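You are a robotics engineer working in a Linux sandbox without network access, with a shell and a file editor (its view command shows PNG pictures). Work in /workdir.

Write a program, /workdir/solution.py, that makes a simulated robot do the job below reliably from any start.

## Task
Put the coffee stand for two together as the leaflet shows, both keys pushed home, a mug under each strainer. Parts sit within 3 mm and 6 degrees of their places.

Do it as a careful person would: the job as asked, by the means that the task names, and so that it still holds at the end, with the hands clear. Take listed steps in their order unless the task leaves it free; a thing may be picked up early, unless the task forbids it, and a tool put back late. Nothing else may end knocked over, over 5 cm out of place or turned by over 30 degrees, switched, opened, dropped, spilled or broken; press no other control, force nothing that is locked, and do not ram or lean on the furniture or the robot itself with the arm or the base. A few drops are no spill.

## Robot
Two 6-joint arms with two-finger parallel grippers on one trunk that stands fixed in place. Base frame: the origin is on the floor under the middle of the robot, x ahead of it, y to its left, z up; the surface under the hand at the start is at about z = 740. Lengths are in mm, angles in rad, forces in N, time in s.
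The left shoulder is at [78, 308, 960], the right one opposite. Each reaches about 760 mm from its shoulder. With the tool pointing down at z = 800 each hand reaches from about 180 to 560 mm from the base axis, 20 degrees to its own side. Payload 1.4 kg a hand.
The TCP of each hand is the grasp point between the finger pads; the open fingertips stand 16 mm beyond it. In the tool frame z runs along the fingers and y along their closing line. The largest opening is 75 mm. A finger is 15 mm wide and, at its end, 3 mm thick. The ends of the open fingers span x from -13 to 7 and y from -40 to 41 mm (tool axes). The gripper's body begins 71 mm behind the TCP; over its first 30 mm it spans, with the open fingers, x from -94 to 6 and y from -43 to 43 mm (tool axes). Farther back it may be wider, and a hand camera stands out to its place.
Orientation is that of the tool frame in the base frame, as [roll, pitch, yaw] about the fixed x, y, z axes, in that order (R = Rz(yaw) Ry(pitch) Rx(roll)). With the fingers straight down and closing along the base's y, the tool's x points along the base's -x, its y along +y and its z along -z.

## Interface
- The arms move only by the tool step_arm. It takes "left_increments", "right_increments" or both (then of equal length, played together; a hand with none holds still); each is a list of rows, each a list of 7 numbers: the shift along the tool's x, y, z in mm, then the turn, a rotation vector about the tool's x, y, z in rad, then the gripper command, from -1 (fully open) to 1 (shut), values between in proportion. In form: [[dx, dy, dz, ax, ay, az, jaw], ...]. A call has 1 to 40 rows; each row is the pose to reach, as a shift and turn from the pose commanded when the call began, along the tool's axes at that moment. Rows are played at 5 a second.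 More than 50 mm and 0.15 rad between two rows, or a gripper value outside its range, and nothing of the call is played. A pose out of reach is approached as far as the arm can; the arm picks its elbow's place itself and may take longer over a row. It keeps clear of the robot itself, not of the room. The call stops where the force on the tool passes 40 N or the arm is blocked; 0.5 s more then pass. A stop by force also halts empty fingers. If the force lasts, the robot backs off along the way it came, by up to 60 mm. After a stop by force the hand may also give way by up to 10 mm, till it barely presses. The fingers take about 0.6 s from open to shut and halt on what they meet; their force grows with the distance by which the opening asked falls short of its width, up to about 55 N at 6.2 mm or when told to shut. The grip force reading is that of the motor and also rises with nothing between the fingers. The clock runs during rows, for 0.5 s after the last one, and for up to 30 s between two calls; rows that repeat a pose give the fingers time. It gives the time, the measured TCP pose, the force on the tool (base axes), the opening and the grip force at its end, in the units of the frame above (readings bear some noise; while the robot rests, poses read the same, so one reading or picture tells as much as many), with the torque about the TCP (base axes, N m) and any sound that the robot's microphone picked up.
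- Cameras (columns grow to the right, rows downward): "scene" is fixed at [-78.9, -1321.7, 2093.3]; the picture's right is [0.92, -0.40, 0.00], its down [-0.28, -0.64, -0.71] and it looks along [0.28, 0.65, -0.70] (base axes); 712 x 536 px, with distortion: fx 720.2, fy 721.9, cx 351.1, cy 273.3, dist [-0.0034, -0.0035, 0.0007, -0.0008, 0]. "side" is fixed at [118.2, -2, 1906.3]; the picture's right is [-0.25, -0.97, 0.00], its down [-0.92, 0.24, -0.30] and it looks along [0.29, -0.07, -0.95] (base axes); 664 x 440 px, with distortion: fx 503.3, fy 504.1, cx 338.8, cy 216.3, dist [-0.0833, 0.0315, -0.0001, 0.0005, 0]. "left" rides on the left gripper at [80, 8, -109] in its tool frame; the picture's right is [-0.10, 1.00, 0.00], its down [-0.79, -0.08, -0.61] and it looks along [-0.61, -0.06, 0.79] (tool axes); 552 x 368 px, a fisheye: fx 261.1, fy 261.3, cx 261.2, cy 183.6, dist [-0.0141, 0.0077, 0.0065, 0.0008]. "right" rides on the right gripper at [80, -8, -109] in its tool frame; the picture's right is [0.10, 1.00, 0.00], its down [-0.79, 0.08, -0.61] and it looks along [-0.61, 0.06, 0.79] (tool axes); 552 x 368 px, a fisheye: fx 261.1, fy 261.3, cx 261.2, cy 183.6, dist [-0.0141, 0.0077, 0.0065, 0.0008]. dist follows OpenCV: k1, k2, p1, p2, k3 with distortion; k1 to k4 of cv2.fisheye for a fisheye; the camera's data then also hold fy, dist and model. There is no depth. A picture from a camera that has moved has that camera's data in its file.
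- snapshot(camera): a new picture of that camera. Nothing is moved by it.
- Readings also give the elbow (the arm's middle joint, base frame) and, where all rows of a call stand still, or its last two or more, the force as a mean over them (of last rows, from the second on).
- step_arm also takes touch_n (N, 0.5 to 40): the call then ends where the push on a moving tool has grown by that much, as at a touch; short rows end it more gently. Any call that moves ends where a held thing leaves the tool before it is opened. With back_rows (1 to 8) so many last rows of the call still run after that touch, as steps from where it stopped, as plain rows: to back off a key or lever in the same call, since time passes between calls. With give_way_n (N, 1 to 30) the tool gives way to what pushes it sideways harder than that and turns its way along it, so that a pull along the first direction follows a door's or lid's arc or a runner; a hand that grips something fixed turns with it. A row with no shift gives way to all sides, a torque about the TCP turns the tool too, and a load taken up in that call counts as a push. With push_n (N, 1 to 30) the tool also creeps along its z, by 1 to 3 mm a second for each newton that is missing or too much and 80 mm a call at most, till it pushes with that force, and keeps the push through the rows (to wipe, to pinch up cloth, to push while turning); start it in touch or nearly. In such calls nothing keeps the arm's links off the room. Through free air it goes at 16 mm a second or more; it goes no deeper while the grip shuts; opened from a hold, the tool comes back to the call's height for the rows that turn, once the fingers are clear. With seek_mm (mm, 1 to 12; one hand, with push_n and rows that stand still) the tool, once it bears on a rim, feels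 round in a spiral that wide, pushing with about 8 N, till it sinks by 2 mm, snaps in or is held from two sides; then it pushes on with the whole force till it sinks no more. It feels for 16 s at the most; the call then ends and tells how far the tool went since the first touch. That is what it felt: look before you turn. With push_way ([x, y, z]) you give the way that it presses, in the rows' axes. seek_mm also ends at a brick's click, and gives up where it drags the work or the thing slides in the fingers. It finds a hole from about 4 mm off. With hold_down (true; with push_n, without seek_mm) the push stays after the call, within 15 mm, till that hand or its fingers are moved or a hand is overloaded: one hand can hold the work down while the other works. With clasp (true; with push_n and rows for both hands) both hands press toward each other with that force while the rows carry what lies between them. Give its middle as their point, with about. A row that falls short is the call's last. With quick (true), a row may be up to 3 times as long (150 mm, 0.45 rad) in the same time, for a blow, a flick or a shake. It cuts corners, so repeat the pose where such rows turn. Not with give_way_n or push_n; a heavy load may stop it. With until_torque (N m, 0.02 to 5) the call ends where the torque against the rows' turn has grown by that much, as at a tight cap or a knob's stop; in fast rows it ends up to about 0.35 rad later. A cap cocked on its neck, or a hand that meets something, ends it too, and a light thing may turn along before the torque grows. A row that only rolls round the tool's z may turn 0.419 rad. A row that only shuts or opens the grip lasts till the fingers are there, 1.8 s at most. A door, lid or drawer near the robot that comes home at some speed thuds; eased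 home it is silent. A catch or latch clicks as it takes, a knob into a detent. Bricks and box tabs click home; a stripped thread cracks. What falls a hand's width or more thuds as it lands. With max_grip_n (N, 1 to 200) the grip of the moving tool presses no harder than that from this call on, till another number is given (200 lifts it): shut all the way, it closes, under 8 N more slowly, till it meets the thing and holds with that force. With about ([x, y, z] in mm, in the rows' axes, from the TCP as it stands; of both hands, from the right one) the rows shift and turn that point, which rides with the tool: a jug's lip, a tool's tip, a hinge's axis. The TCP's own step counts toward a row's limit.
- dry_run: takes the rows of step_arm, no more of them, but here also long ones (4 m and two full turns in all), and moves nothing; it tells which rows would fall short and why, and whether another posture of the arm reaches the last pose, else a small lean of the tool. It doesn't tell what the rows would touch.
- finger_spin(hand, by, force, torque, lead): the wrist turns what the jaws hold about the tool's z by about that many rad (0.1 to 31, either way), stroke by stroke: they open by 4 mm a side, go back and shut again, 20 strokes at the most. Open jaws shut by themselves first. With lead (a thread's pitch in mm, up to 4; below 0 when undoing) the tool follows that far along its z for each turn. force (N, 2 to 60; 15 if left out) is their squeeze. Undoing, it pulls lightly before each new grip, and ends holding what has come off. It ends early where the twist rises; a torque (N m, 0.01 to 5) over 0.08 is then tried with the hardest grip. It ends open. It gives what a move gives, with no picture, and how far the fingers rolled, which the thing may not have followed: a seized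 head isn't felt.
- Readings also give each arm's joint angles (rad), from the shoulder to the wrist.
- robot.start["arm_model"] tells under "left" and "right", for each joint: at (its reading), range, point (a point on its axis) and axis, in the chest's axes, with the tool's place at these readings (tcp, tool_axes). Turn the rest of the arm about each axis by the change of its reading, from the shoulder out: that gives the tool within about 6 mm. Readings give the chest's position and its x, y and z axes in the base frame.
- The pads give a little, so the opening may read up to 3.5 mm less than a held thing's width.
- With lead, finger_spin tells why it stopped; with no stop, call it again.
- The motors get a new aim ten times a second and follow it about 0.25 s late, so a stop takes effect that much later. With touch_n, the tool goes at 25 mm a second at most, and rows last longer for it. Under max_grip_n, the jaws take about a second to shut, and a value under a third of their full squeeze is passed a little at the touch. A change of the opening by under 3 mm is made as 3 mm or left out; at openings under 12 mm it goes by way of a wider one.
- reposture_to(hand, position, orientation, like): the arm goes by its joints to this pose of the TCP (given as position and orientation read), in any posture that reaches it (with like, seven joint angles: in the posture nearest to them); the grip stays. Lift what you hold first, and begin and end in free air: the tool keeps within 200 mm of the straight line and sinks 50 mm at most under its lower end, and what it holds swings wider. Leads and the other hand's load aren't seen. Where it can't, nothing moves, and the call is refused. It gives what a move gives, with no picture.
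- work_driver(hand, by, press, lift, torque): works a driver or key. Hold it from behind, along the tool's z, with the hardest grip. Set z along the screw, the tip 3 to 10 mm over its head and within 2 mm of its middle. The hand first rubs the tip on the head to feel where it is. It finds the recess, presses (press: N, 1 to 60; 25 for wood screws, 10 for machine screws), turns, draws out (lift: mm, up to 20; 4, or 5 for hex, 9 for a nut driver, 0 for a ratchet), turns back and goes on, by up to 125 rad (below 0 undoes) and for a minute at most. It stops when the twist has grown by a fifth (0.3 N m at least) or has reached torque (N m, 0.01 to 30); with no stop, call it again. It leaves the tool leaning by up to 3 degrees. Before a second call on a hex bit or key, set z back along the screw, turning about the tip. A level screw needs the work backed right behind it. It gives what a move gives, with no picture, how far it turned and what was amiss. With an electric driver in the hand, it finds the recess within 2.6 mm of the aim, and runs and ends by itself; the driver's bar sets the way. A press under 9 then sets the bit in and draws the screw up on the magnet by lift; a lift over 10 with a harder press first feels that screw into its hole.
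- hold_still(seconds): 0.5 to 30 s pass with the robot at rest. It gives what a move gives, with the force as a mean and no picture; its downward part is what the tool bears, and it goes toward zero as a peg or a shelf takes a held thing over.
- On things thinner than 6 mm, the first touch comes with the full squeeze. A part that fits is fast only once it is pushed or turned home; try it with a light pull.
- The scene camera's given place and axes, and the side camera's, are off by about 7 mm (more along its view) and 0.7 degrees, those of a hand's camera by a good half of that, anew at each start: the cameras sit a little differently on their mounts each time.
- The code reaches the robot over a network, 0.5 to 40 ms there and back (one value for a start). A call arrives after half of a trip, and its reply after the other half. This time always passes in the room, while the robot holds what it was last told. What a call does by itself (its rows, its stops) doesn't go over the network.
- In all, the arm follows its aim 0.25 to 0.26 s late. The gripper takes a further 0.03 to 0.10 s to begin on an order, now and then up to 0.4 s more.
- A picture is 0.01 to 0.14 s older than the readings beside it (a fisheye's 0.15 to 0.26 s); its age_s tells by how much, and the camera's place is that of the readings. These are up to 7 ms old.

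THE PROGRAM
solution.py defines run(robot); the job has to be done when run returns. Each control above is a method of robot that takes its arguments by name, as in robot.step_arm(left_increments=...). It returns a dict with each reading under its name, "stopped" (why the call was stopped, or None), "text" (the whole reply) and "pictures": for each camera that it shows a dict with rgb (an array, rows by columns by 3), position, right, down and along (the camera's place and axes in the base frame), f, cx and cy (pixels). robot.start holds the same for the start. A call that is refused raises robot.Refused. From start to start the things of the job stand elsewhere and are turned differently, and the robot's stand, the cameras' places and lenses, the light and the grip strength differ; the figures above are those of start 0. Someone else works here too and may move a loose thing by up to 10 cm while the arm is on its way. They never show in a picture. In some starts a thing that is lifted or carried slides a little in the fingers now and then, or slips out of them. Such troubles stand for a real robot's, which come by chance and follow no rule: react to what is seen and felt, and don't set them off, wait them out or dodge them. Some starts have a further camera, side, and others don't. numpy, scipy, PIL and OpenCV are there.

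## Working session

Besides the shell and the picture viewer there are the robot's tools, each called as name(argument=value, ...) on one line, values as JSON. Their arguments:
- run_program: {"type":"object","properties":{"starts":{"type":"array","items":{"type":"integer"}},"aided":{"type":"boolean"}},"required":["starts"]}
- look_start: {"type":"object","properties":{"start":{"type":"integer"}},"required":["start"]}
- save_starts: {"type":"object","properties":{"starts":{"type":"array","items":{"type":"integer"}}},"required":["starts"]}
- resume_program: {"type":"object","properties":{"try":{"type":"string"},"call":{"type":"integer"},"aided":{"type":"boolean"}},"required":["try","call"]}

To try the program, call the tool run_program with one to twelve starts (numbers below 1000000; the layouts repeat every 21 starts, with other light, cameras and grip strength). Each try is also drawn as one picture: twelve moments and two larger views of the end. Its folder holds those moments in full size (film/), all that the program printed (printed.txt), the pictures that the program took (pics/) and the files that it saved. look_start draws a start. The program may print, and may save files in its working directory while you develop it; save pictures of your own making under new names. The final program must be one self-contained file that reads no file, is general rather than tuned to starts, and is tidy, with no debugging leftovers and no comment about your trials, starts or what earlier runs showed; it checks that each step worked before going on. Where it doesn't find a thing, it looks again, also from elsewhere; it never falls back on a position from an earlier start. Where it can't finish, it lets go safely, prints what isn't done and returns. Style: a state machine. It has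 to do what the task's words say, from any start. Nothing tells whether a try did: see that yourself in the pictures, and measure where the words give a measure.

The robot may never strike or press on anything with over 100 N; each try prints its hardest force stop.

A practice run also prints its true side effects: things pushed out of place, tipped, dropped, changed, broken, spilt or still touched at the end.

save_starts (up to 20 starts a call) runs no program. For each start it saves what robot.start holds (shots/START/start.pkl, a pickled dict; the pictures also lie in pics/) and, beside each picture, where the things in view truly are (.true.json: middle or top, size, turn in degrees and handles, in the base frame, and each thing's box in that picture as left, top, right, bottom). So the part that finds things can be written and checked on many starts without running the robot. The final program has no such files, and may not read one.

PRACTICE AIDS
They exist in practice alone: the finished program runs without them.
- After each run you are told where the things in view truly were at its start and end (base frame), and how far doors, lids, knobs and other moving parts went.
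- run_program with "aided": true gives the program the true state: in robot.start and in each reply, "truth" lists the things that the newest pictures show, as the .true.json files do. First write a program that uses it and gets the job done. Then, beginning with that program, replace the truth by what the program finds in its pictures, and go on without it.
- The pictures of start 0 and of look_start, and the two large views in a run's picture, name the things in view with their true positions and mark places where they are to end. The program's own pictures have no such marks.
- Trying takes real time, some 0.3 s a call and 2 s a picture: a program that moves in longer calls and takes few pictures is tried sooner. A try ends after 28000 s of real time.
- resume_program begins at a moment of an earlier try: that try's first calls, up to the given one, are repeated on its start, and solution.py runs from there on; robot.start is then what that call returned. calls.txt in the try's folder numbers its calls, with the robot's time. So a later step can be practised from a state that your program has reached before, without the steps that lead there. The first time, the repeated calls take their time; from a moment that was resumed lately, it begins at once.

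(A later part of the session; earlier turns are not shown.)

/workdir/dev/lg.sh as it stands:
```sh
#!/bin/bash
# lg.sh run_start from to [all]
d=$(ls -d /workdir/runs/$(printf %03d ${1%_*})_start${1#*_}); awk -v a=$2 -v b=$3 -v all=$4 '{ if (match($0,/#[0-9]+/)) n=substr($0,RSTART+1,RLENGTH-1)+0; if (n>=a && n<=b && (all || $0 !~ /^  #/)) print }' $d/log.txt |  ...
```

```bash
cd /workdir; W=150 dev/lg.sh 19_1 1475 1500 all | grep -v "in base\|TRUTH" | head -40
```

```text
LOOK #1475 right 1.6s boa:0.72/243 str:0.51/203 lea:0.55/120 str:0.60/106 cre:0.82/75 key:0.71/63 pos:0.65/47 pos:0.82/28 key:0.62/12 | 
STATE #1475 t=1748 real=2144 drive key
 #1476 1750.8 r n7 d[-3.6 -23.5 -14.2] p[410.8 -108.5 1039.9] F[-2.2 -1.8 -3.3] g74.5 0.0 
 #1477 1751.5 r n1 d[0. 0. 0.] p[410.8 -108.5 1039.9] F[-1.2 -0.2 -1.3] g74.5 0.0 
LOOK #1478 right 1.6s boa:0.61/254 str:0.66/179 str:0.71/127 lea:0.53/100 pos:0.70/94 pos:0.68/86 mug:0.66/64 cre:0.88/64 mug:0.73/64 key:0.60/49 bas:
 #1479 1752.7 r n1 d[-0.4 -2.9 0.8] p[412.2 -111.1 1039.6] F[-2.7 -0.5 -2.4] g74.5 0.1 
 #1480 1753.4 r n1 d[0.2 0.4 10.6] p[417.7 -109.4 1032.] F[-3.9 -1.5 -0.6] g74.5 0.1 
 #1481 1754.4 r n1 d[1.3 -0. 11.4] p[422.3 -107.1 1018.7] F[-4.4 -1.9 -3.6] g74.5 0.2 
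 #1482 1755.1 r n1 d[-0.5 -0.2 9.] p[428.2 -106.7 1013.8] F[0. 0. 0.9] g74.5 0.1 
 #1483 1756.0 r n2 d[1.2 -0.2 0.7] p[427.1 -107.2 1011.3] F[0.5 -0.2 -0.2] g74.5 0.0 
 #1484 1756.8 r n1 d[0.2 0.2 6.5] p[430.8 -106.3 1007.3] F[-2.1 1.4 1.6] g74.5 0.1 
 #1485 1757.5 r n1 d[0.8 0.4 7.] p[432.9 -104.7 1000.] F[-5.2 -2.8 -2.8] g74.5 0.0 
 #1486 1758.2 r n1 d[-0.7 0.2 6.3] p[436.2 -103.6 995.] F[-0.1 0.4 0.6] g74.5 0.1 
 #1487 1758.9 r n1 d[-0.6 0.1 6.5] p[440.6 -102.4 990.3] F[5.6 2.4 3.2] g74.5 0.0 
 #1488 1767.8 r n18 d[0. 17.5 0.] p[440.6 -89.2 991.6] F[-0.2 -0.5 1.2] g29.6 52.9 
 #1489 1771.9 r n18 d[0. 0. 0.] p[440.8 -86.5 991.4] F[-0.8 -0.2 0.4] g42.9 0.1 
 #1490 1773.0 r n3 d[0. 0. 0.] p[441. -86.4 991.4] F[0.6 1.1 -0.1] g45.8 0.2 
 #1491 1773.7 r n1 d[-0.1 -0.2 -5.8] p[437.9 -87.7 991.9] F[0.3 0.4 -0.4] g45.8 0.2 
 #1492 1774.4 r n1 d[-1.7 0.5 -8.4] p[435.8 -88.2 1001.2] F[1.2 0. -0.7] g45.8 0.1 
 #1493 1775.2 r n1 d[0.2 -0.1 -6.1] p[432. -88.9 1004.6] F[0.6 0.5 -1.] g45.8 0.0 
 #1494 1775.8 r n1 d[-0.9 0. -6.7] p[429.5 -90.2 1013.7] F[-3.8 -2.5 -4.] g45.8 0.2 
 #1495 1776.8 r n2 d[-0. -0.5 -16.9] p[421.2 -92. 1026.] F[0.8 -0.5 -2.1] g45.8 0.0 
 #1496 1777.7 r n2 d[0.2 -0.6 -17.3] p[412.2 -94.2 1039.7] F[0.4 -0.8 0.1] g45.8 0.0 
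STATE #1496 t=1778 real=2175 check key
 #1497 1778.4 r n1 d[0. 0. 0.] p[412.3 -94.3 1039.6] F[0.3 -1.1 -0.8] g45.8 0.0 
LOOK #1498 right 2.0s boa:0.70/296 str:0.72/184 str:0.71/139 pos:0.63/85 pos:0.73/80 lea:0.51/66 cre:0.86/66 mug:0.71/62 mug:0.62/50 key:0.60/37 bas:0
STATE #1498 t=1778 real=2177 choose key
 #1499 1782.0 r n13 d[160.5 -389. -128.5] p[207.9 -480.8 1020.1] F[1.2 -1.5 1.3] g45.8 0.0 
LOOK #1500 side 1.1s lea:0.83/191 boa:0.78/125 bas:0.79/87 str:0.83/58 str:0.86/57 cre:0.85/23 pos:0.79/15 pos:0.82/12 | 
END real=2180
```

```bash
cd /workdir; ls; wc -l src/*; cat dev/mk.sh
```

```text
dev
pics
runs
shots
solution.py
src
src_bak1
src_bak2
src_bak3
src_bak4
src_bak5
src_bak6
start0
tmp
   164 src/a_geometry.py
   264 src/b_shapes.py
   130 src/c_belief.py
   298 src/d_view.py
   399 src/e_world.py
   154 src/f_parts.py
   264 src/g_plan.py
   152 src/h_arm.py
   565 src/m_machine.py
  2390 total
#!/bin/bash
# mk.sh final            -> solution.py without tail
# mk.sh [python lines]   -> solution.py with dev tail; extra lines (RESUME=..., STOP_AT=...) or @file appended
cd /workdir; cat src/[a-y]_*.py > solution.py
if [ "$1" != final ]; then cat dev/tail.py >> solution.py
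for a in "$@"; do if [[ $a == @* ]]; then cat "${a:1}" >> solution.py; else echo "$a" >> solution.py; fi; done; fi
python3 -c "import ast;ast.parse(open('/workdir/solution.py').read())"
```

```bash
cd /workdir; cat src/m_machine.py
```

```text
# -------------------------------------------------------------------------------------------- state machine

@dataclass(eq=False)
class Seat:
    """A place on the stand, in the frame of the base, with the part that is fitted there and the goes it took."""
    kind: Kind
    local: np.ndarray
    part: Thing = None
    goes: int = 0


class Assembly:
    """The state machine. Each state is a method that does one step, checks it and gives the next state."""
    PATIENCE = 14  # troubles in a row

    def __init__(self, robot):
        self.robot, self.world = robot, World(robot.start)
        self.arms = {hand: Arm(robot, self.world, hand) for hand in HANDS}
        self.seats = [Seat(KINDS[name], local) for name, places in STEPS for local in places]
        self.base, self.leaflet = self.world.add("base", BASE), self.world.add("leaflet", LEAFLET)
        for seat in sorted(self.seats, key=lambda seat: -seat.kind.shape.radius * (seat.kind.name != "strainer")):
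            self.world.add(seat.kind.name, seat.kind.shape)
        self.part = self.move = self.seat = self.watcher = None
        self.avoided, self.readied, self.doubted = [], [], []
        self.inspections = ["crest", None]  # the steps before which the stand is looked over
        self.troubles = self.goes = self.transfers = 0

    def run(self, state=None):
        state = state or self.survey
        while state:
            try:
                state = self.enter(state)
            except (Trouble, self.robot.Refused) as trouble:
                print("Trouble:", trouble)
                self.troubles += 1
                state = self.recover if self.troubles < self.PATIENCE else self.give_up

    def enter(self, state):
        return state()

    # Seats.

    def open_seats(self, name=None):
        return [seat for seat in self.seats if not seat.part and name in (None, seat.kind.name)]

    def place(self, seat):
        """The pose of a seat, going by the part that bears it."""
        hosts = [other for other in self.seats if other.part and other.kind.name == seat.kind.host]
        if not hosts:
            return self.base.pose @ seat.local
        host = min(hosts, key=lambda other: apart(other.local, seat.local)[0])
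        return host.part.pose @ inverse(host.local) @ seat.local

    def misfit(self, part, goal):
        """How far a part is from a pose, in mm and degrees, leaving out the turns that don't change it."""
        angle = apart(goal @ part.kind.twins, part.pose)[1].min()
        if len(part.kind.twins) > 2:
            angle = np.degrees(np.arccos(min(1, goal[:3, Z] @ part.pose[:3, Z])))
        return length((part.pose - goal)[:3, 3] * [1, 1, 0.7]), angle

    # Looking.

    def look(self, camera, fingers=False):
        """Takes a picture, learns from it, and searches it for the things that are missing."""
        world = self.world
        if camera in HANDS and not world.still:
            self.arms[camera].rest()
            world.still = True
        view = View(self.robot.snapshot(camera=camera)["pictures"][camera], world.cameras[camera])
        if fingers:
            world.observe(view, world.limbs[camera].fingers)
        view.fits = world.observe(view, [thing for thing in world.present() if thing.shape.clear])
        for thing, fit in view.fits.items():
            if thing.status == "loose":
                world.judge(view, thing, fit)
        if view.fisheye and self.sees(view, self.part) and self.part.status in ("loose", "held"):
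            world.turn_right(view, self.part, 20)
        world.map_table(view)
        for thing in world.things:
            if thing.status == "missing" and (sighting := world.spot(view, thing)):
                world.adopt(view, thing, sighting)
        return view

    def sees(self, view, thing):
        return bool(view) and thing in view.fits and view.fits[thing].quality > GOOD_FIT

    def fixed_cameras(self):
        return sorted(set(self.world.cameras) - set(HANDS), reverse=True)

    def scene(self, hand, *ignored):
        limbs = self.world.limbs
        things = [thing for thing in self.world.present() if thing not in ignored and thing is not limbs[hand].held]
        scene = Scene(things, limbs[OTHER[hand]].balls(margin=ARM_MARGIN))
        if not self.world.named("rack"):
            scene.floor = TABLE + 125
        return scene

    def park(self, hand):
        side, self.watcher = 1 if hand == "left" else -1, None
        goal = pointing(WAIST[hand] + [140, side * 190, 60], side * 55, 20)
        if apart(self.world.limbs[hand].pose, goal)[0] > 30:
            self.arms[hand].travel(goal, self.scene(hand))

    def watch(self, hand, points, beside=None, reserved=()):
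        """Brings a free hand's camera to where it shows some points well, and looks. Gives the view, or None.

        It leaves room for the other arm to take its tool to the reserved poses.
        """
        arm, scene = self.arms[hand], self.scene(hand)
        scene.balls = loft(scene.balls, *[self.world.limbs[OTHER[hand]].balls(tool, ARM_MARGIN) for tool in reserved])
        for goal in vantages(self.world, hand, scene, points, beside)[:3]:
            try:
                arm.travel(goal, self.scene(hand))
                arm.set_gap(75)
                return self.look(hand)
            except Trouble as trouble:
                print("No view:", trouble)
        return None

    def watch_with_either(self, points, beside=None):
        for hand in sorted(HANDS, key=lambda hand: length(points.mean(0) - WAIST[hand])):
            if not self.world.limbs[hand].held:
                if not self.world.limbs[OTHER[hand]].held:
                    self.park(OTHER[hand])
                view = self.watch(hand, points, beside)
                if view:
                    return view
        return None

    def measure_held(self, share=1.0):
        """Sees how the part sits in the fingers, with the other hand's camera too if that is watching or has to."""
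        part, hand = self.part, self.world.holder(self.part).hand
        self.world.loosen(part, share)
        if any([self.sees(self.look(camera), part) for camera in (hand, self.watcher) if camera]):
            return
        self.world.loosen(part, 2.5)
        view = self.watch(OTHER[hand], part.points, self.world.cameras[hand].pose[:3, 3])
        seen = self.sees(view, part) | self.sees(self.look(hand), part)
        self.park(OTHER[hand])
        if not seen:
            raise Trouble(f"the {part.name} doesn't show well in the fingers")

    # Planning.

    def plan(self, part):
        """Plans a part's next move. One that isn't due yet is only moved if it would be hard to take later."""
        seats = self.open_seats(part.name)
        goals = np.array([self.place(seat) for seat in seats]) @ pose(part.kind.short * unit(part.kind.entry))
        before = list(itertools.takewhile(lambda seat: seat not in seats, self.open_seats()))
        self.part, self.move, roomy = part, None, None
        for leeway in (0, 1):
            scene = Scene([thing for thing in self.world.present() if thing is not part])
            scene.leeway = leeway
            planner, stops = Planner(self.world, part, scene, self.avoided), self.world.stops(part)
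            scene.shapes += [(seat.kind.shape, self.place(seat)) for seat in before]
            later = Planner(self.world, part, scene, self.avoided).plan(goals, stops) if before else None
            if later and later.cost < 7 and part.status == "loose":
                return None
            self.move = planner.plan(goals, stops, stop_first=bool(before))
            if later and part.status == "loose" and not (self.move and self.move.cost < later.cost - 1):
                return None
            if self.move and (self.move.ending == "seat" or not self.transfers or part.status == "loose"):
                break
            roomy = self.move = roomy or self.move
        if self.move:
            self.seat = seats[apart(goals, self.move.goal)[0].argmin()]
        return self.move

    def plan_stop(self):
        """Plans to put the held part down wherever that is easiest."""
        part, stops = self.part, self.world.stops(self.part)
        scene = Scene([thing for thing in self.world.present() if thing is not part])
        scene.leeway, self.move, self.troubles = 1, None, self.troubles + 1
        if len(stops):
            planner = Planner(self.world, part, scene)
            costs = planner.costs(stops, (0, 0, self.world.lift(part)), np.isfinite(planner.taking))
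            move = planner.cheapest(costs, stops, "stop")
            self.move = move if np.isfinite(move.cost) else None
        return self.move

    def tool_for(self, placed):
        """The pose of the tool that puts the held part at a pose."""
        return placed @ inverse(self.part.frame.local)

    def goal(self, back=0.0):
        """The pose of the tool that has the held part so far from where the hand is to leave it in its seat."""
        kind, seat = self.part.kind, self.place(self.seat)
        twin = kind.twins[apart(seat @ kind.twins, self.move.goal)[1].argmin()]
        aside = {"key": shift(z=2.2 + max(0, back - 16) / 2), "strainer": shift(y=-min(5, 0.7 + back / 5))}
        return self.tool_for(seat @ twin @ pose((kind.short + back) * unit(kind.entry)) @ aside.get(kind.name, pose()))

    # Taking and leaving.

    def way_out(self, hand, grasp, placed):
        """The pose from which an open hand comes in for a grasp, or to which it leaves."""
        tool, scene = placed @ grasp.tools, self.scene(hand, self.part)
        scene.leeway = 1
        cost, chosen = exit_costs(self.world.limbs[hand].linkage, scene, tool[None], grasp[None])
        return tool @ pose(EXITS[chosen[0] if np.isfinite(cost[0]) else grasp.exits.argmax()])

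    def close_in(self, hand, grasp, target):
        """Comes up to a grasp on a target, looks at the part once more, and puts the open fingers round it."""
        arm, part = self.arms[hand], self.part
        arm.set_gap(min(grasp.openings, arm.limb.gap + 0.3))
        for _ in range(3):
            expected = target()
            arm.travel(self.way_out(hand, grasp, expected), self.scene(hand))
            arm.set_gap(grasp.openings)
            seen = self.sees(self.look(hand), part) or part.status == "fitted"
            distance, angle = apart(expected, target())
            if not seen or part.status == "missing" or distance > 25 or angle > 25:
                raise Trouble(f"the {part.name} isn't where it was")
            if distance < 6 and angle < 6:
                break
        tool, start = target() @ grasp.tools, self.way_out(hand, grasp, target())
        arm.nudge(start)
        arm.glide(between(start, tool, 0.55))
        arm.settle(between(start, tool, 0.55), 1.5, way=unit((tool - start)[:3, 3]))
        arm.glide(tool, 7)
        arm.settle(tool, 1.2)

    def take(self, hand, grasp):
        limb, part = self.world.limbs[hand], self.part
        self.close_in(hand, grasp, lambda: part.pose)
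        self.arms[hand].set_gap(0)
        if not -5 < limb.gap - grasp.widths < 7 or limb.gap < 1:
            self.leave(hand, grasp)
            part.frame.shake(spread((5, 5, 0.5), (1, 1, 8)), part.shape.middle)
            raise Trouble(f"the fingers don't hold the {part.name}")
        self.world.hold(limb, part, grasp)

    def leave(self, hand, grasp):
        """Opens the fingers from a grasp and draws the hand away."""
        arm = self.arms[hand]
        way_out = self.way_out(hand, grasp, arm.limb.pose @ inverse(grasp.tools))
        arm.set_gap(grasp.openings)
        arm.glide(between(arm.limb.pose, way_out, 0.4), 7)
        arm.glide(way_out, 20)

    def let_go(self, status, local, sigmas, parent=None):
        """Leaves the held part, which is then taken to be near a pose."""
        part, limb = self.part, self.world.holder(self.part)
        grasp = replace(limb.grasp, tools=inverse(part.frame.local))
        limb.unload()
        part.put(status, local, sigmas, parent)
        if part.kind.snug:
            self.arms[limb.hand].ease_open(7)
        self.leave(limb.hand, grasp)

    def count_transfer(self):
        self.transfers += 1
        if self.transfers % 7 == 0:
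            raise Trouble(f"the {self.part.name} keeps changing hands")

    def lower(self):
        """Leaves the held part at the stop that is planned."""
        arm, part, goal = self.arms[self.move.hand], self.part, self.move.goal
        lift = self.world.lift(part)
        self.park(OTHER[arm.hand])
        arm.travel(arm.first_in_reach(*shift(z=[lift + 8, lift]) @ self.tool_for(goal)), self.scene(arm.hand))
        self.measure_held()
        arm.settle(shift(z=lift) @ self.tool_for(goal), 1.5)
        arm.glide(shift(z=20 if part.name == "crest" else 11) @ self.tool_for(goal))
        if arm.press(self.tool_for(goal), DOWN, part.frame.local[:3, 3]) > (12 if part.name == "strainer" else 8):
            arm.glide(shift(z=lift) @ self.tool_for(goal))
            raise Trouble(f"the {part.name} meets something on its way down")
        self.let_go("loose", goal, spread((3, 3, 0.5), (0.5, 0.5, 4)))
        part.dropped = False

    # States.

    def survey(self):
        """Finds the things with the fixed cameras, and relates the hands' cameras to them."""
        for hand in HANDS:
            self.park(hand)
        for camera in self.fixed_cameras():
            self.look(camera)
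        middle = np.mean([thing.pose[:3, 3] for thing in self.world.present()] or [(500, 0, TABLE)], 0)
        for hand in HANDS:
            toward = middle - WAIST[hand]
            yaw = np.degrees(np.arctan2(toward[Y], toward[X]))
            for swing, roll in ((0, 0), (-20 * np.sign(yaw), 60 * np.sign(yaw))):
                goal = pose(WAIST[hand]) @ turn(Z, yaw + swing) @ pointing((290, 0, 10), 0, 0, roll)
                self.arms[hand].travel(goal, self.scene(hand))
                self.look(hand, fingers=True)
            self.park(hand)
        return self.locate

    def locate(self):
        """Looks from ever new places until every thing is found and has been seen from near by."""
        world, visited, view = self.world, [np.zeros(2)], None
        self.troubles += 1
        for _ in range(40 if self.troubles < self.PATIENCE else 0):
            if world.doubtful():
                thing = world.doubtful()[0]
                beside = view.frame.pose[:3, 3] if self.sees(view, thing) else None
                thing.looks += 1
                visited.append(thing.pose[:2, 3])
                view = self.watch_with_either(thing.points, beside if thing.dropped or thing.looks > 1 else None)
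                if thing.status == "loose" and view and thing.looks > 2 and not self.sees(view, thing):
                    thing.lose()
                thing.confirmed |= thing.status == "loose" and (not view or thing.looks > 2)
            elif world.missing():
                visited.append(world.likely_spot(visited))
                view = self.watch_with_either(np.r_[visited[-1], TABLE + 20][None])
            else:
                if not world.named("rack"):
                    world.add_fixtures()
                return self.choose
        print("Not found:", ", ".join(thing.name for thing in world.missing()))
        return self.give_up

    def choose(self):
        """Picks the next part in the leaflet's order and plans its first move."""
        world = self.world
        for hand in HANDS:
            self.park(hand)
        for camera in self.fixed_cameras():
            self.look(camera)
            if not world.missing():
                break
        if world.missing() or world.doubtful():
            return self.locate
        name = self.open_seats()[0].kind.name if self.open_seats() else None
        if name in self.inspections:
            self.inspections.remove(name)
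            return self.inspect
        if self.doubted:
            return self.reopen
        if not name:
            return None
        for part in world.named("board") + world.named("key") if name == "post" else ():
            if part.status == "loose" and part not in self.readied:
                if self.plan(part):
                    return self.fetch
                self.readied.append(part)
        parts = [part for part in world.named(name) if part.status == "loose"]
        parts.sort(key=lambda part: (part is not self.part, cdist([part.pose[:3, 3]], list(WAIST.values())).min()))
        for part in parts:
            if self.plan(part):
                return self.fetch
        for part in parts:
            part.confirmed, part.looks = False, 0
        self.troubles += 2
        raise Trouble(f"no way to bring a {name} to its place")

    def fetch(self):
        """Takes the part and lifts it."""
        arm, lift = self.arms[self.move.hand], self.world.lift(self.part)
        self.park(OTHER[arm.hand])
        self.part.hints = [self.part.pose]
        self.take(arm.hand, self.move.grasp)
        clear = shift(z=lift) @ arm.limb.pose
        arm.glide(clear, 9)
        arm.settle(clear, 5, self.part.frame.local[:3, 3])
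        return self.carry

    def carry(self):
        """Sees how the part sits in the fingers, and plans from there."""
        self.measure_held()
        if not self.plan(self.part) and not self.plan_stop():
            raise Trouble(f"no way on with the {self.part.name}")
        return {"seat": self.bring, "stop": self.set_down, "hand": self.hand_over}[self.move.ending]

    def set_down(self):
        """Puts the part down at a stop, to take it anew."""
        part = self.part
        self.count_transfer()
        self.lower()
        self.look(self.move.hand)
        due = part.name == self.open_seats()[0].kind.name
        return self.fetch if due and part.status == "loose" and self.plan(part) else self.choose

    def hand_over(self):
        """Passes the part to the other hand."""
        move, part = self.move, self.part
        giver, taker = self.arms[move.hand], self.arms[OTHER[move.hand]]
        self.count_transfer()
        self.park(taker.hand)
        giver.travel(move.goal @ move.grasp.tools, self.scene(giver.hand))
        giver.settle(move.goal @ move.grasp.tools, 3)
        self.measure_held()
        self.take(taker.hand, move.taker)
        self.leave(giver.hand, move.grasp)
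        self.park(giver.hand)
        return self.carry

    def bring(self):
        """Brings the part up to its seat, and the other hand's camera to where it shows the two from another side."""
        arm, part = self.arms[self.move.hand], self.part
        entry = length(part.kind.entry)
        self.park(OTHER[arm.hand])
        standoffs = [self.goal(back) for back in (entry + 8, entry, part.kind.engagement + 7)]
        arm.travel(arm.first_in_reach(*standoffs), self.scene(arm.hand))
        arm.settle(arm.first_in_reach(*standoffs[1:]), 2)
        self.measure_held()
        way = -part.pose[:3, :3] @ unit(part.kind.entry)
        nose = part.points[part.points @ way > (part.points @ way).max() - (22 if part.kind.snug else 99)]
        if part.name != "dish":
            points, reserved = loft(nose, nose + 0.4 * entry * way), (self.goal(), self.goal(entry / 2))
            if self.watch(OTHER[arm.hand], points, arm.limb.camera.pose[:3, 3], reserved):
                self.watcher = OTHER[arm.hand]
        self.goes = 0
        return self.carry if self.misfit(part, self.place(self.seat))[1] > 45 else self.line_up

    def line_up(self):
        """Holds the part just before the rim of its seat, and measures both again."""
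        arm, part = self.arms[self.move.hand], self.part
        before = self.goal(part.kind.engagement + 7)
        arm.glide(before, 8)
        arm.settle(before, 1.8, part.frame.local[:3, 3])
        self.goes += 1
        if self.goes > 6:
            raise Trouble(f"the {part.name} doesn't go into its seat")
        if self.watcher or self.goes > 1:
            self.measure_held(0.4)
        return self.insert

    def insert(self):
        """Presses the part gently into its seat. If it lands on the rim, or askew, it is lined up anew."""
        arm, part, kind = self.arms[self.move.hand], self.part, self.part.kind
        way = -self.place(self.seat)[:3, :3] @ unit(kind.entry)
        aside = np.cross(way, RANDOM.normal(size=3)) * 0.6 * (kind.snug and self.goes > 2)
        nose = carry(part.frame.local, [-24 * unit(kind.entry) * bool(kind.short)])[0]
        gates, guided = ((kind.engagement,), kind.engagement - 5) if kind.snug else ((kind.engagement, 0), -np.inf)
        if kind.name == "strainer":
            arm.glide(self.goal(14), 6)
        lead = 10 + min(self.goes, 4) * kind.snug + (not kind.snug)
        end, rocking = 1.5 if kind.short else -5, kind.snug * (0.3 if kind.name == "board" else 1.3)
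        short = arm.press(pose(aside) @ self.goal(), way, nose, gates, guided, end, lead, rocking)
        if short > (5 if kind.short else 3):
            self.base.frame.shake(spread((0.5, 0.5, 0), (0, 0, 0.2)))
            return self.line_up
        self.measure_held(0.4)
        goal = self.goal() @ part.frame.local
        distance, angle = self.misfit(part, pose(0.5 * way * ((part.pose - goal)[:3, 3] @ way)) @ goal)
        tolerance = (6, 6) if kind.snug else (1.3 + 0.2 * self.goes + 0.6 * (kind.name == "dish"), 2.5 + 0.4 * self.goes)
        return self.release if distance < tolerance[0] and angle < tolerance[1] else self.line_up

    def release(self):
        """Lets go of the part in its seat."""
        self.seat.goes += 1
        play = spread((4 if self.part.kind.short else 1.5, 1.5, 1.5), (2, 2, 2 if self.part.kind.snug else 5))
        self.let_go("fitted", inverse(self.base.pose) @ self.part.pose, play, self.base.frame)
        self.base.frame.shake(spread((1, 1, 0), (0, 0, 0.4)))
        return self.drive if self.part.kind.short else self.check

    def drive(self):
        """Pushes a key home by pinching its head against the tenon, which leaves the stand where it is."""
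        part, seat, options = self.part, self.seat, []
        seat.goes += 1
        scene = Scene([thing for thing in self.world.present() if thing is not part])
        scene.leeway = 1
        for hand in HANDS:
            linkage, costs = self.world.limbs[hand].linkage, KEY_PINCHES.costs
            for grasps in (KEY_REACHES, KEY_PINCHES):
                tools = self.place(seat) @ grasps.tools
                costs = costs + np.maximum(posture_costs(linkage, scene, tools, hand_balls(hand, grasps.openings)),
                                           exit_costs(linkage, scene, tools, grasps)[0])
            options.append((costs.min(), hand, costs.argmin()))
        cost, hand, best = min(options)
        if not np.isfinite(cost):
            raise Trouble("no way to push the key home")
        arm, self.move, rise = self.arms[hand], Move(cost, hand, KEY_PINCHES[best], "seat", self.place(seat)), 0
        self.park(OTHER[hand])
        for _ in range(3):
            self.close_in(hand, KEY_REACHES[best], lambda: self.place(seat) @ shift(z=rise))
            out = arm.pinch(inverse(KEY_REACHES.tools[best]) @ KEY_PINCHES.tools[best], 29) - KEY_PINCHES.widths[best]
            self.leave(hand, replace(KEY_PINCHES[best], openings=np.clip(out + 46, 46, 75)))
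            if out > -5:
                part.put("fitted", seat.local @ shift(x=-max(0, out)), spread((3, 0.5, 0.5), 1), self.base.frame)
            if -5 < out < 1.5:
                break
            rise += 2 * np.sign(out)
        return self.check

    def check(self):
        """Measures how the part sits, from more than one side unless its seat guides it, and has it redone if need be."""
        part, seat = self.part, self.seat
        limits = np.maximum((part.kind.allowance, 4.2), (2.8, 5.5) if seat.goes > 2 + bool(part.kind.short) else 0)
        view, sights = self.look(self.move.hand if self.move else "left"), 0
        for _ in range(3):
            sights += self.sees(view, part)
            if sights >= 2 - part.kind.snug and (self.misfit(part, self.place(seat)) < limits).all():
                break
            view = self.watch_with_either(part.points, view.frame.pose[:3, 3] if view else None)
        if not sights:
            part.lose(*self.place(seat) @ pose(np.outer([0, 0.5, 1], part.kind.entry) * bool(part.kind.short)))
            part.dropped = True
            raise Trouble(f"the {part.name} isn't in its seat")
        if not (self.misfit(part, self.place(seat)) < limits).all():
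            if part.kind.short and (self.misfit(part, self.place(seat)) < np.array((30, 15))).all():
                self.troubles += 2
                return self.drive if self.troubles < self.PATIENCE else self.give_up
            part.status = "loose"
            raise Trouble(f"the {part.name} sits badly")
        if part.kind.snug:
            part.put("fitted", seat.local, spread(0.5, 0.15), self.base.frame)
        seat.part, seat.goes, self.avoided, self.troubles, self.transfers = part, 0, [], 0, 0
        return self.choose

    def recover(self):
        """After a trouble: goes on with a part that is still in the fingers, or else looks for it anew."""
        part, limb = self.part, self.world.holder(self.part) if self.part else None
        if self.move:
            self.avoided.append((self.move.hand, self.move.grasp.tools))
        if limb and self.arms[limb.hand].grips():
            return self.carry
        if limb:
            limb.unload()
            part.lose(*part.hints, *[self.place(seat) for seat in self.open_seats(part.name)])
            part.dropped = True
        elif part and part.status == "fitted" and not self.seat.part:
            return self.check
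        elif part and part.status == "loose":
            part.confirmed, part.looks = False, 0
        return self.choose if self.world.named("rack") else self.survey

    def inspect(self):
        """Looks the stand over from both sides. The keys, which slide easily, and what has shifted are checked anew."""
        done = [seat for seat in self.seats if seat.part]
        for seat in done:
            seat.part.frame.shake(spread(0.5, 0.3) if seat.kind.snug else spread((1.5, 1.5, 0.5), (0.7, 0.7, 2)))
        for hand in HANDS:
            self.watch(hand, loft(*[seat.part.points for seat in done]))
            self.park(hand)
        for seat in done:
            distance, angle = self.misfit(seat.part, self.place(seat))
            if distance > 2.8 or angle > 5.5 or seat.kind.short:
                if seat.kind.name in ("mug", "key", "crest", "strainer"):
                    self.doubted.append(seat)
                else:
                    print(f"Not done: a {seat.kind.name} is {distance:.0f} mm and {angle:.0f} degrees from its place.")
        return self.choose

    def reopen(self):
        """Takes up a seat again, to see how its part sits now."""
        self.seat, self.move = self.doubted.pop(0), None
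        self.part, self.seat.part = self.seat.part, None
        self.part.frame.shake(spread((2.5, 0.5, 0.5), 1))
        return self.check

    def give_up(self):
        """Puts down what a hand holds, draws the hands back, and tells what is left to do."""
        for step in (self.put_away, *[partial(self.park, hand) for hand in HANDS]):
            try:
                step()
            except (Trouble, self.robot.Refused) as trouble:
                print("Trouble:", trouble)
        print("Not done:", ", ".join(seat.kind.name for seat in self.open_seats()))
        return None

    def put_away(self):
        limb = self.part and self.world.holder(self.part)
        if limb and self.plan_stop():
            self.lower()
        elif limb:
            self.arms[limb.hand].press(pose([0, 0, TABLE - limb.pose[Z, 3]]) @ limb.pose, DOWN, (0, 0, 0))
            self.let_go("loose", self.part.pose, spread(5, 5))


def run(robot):
    Assembly(robot).run()
```

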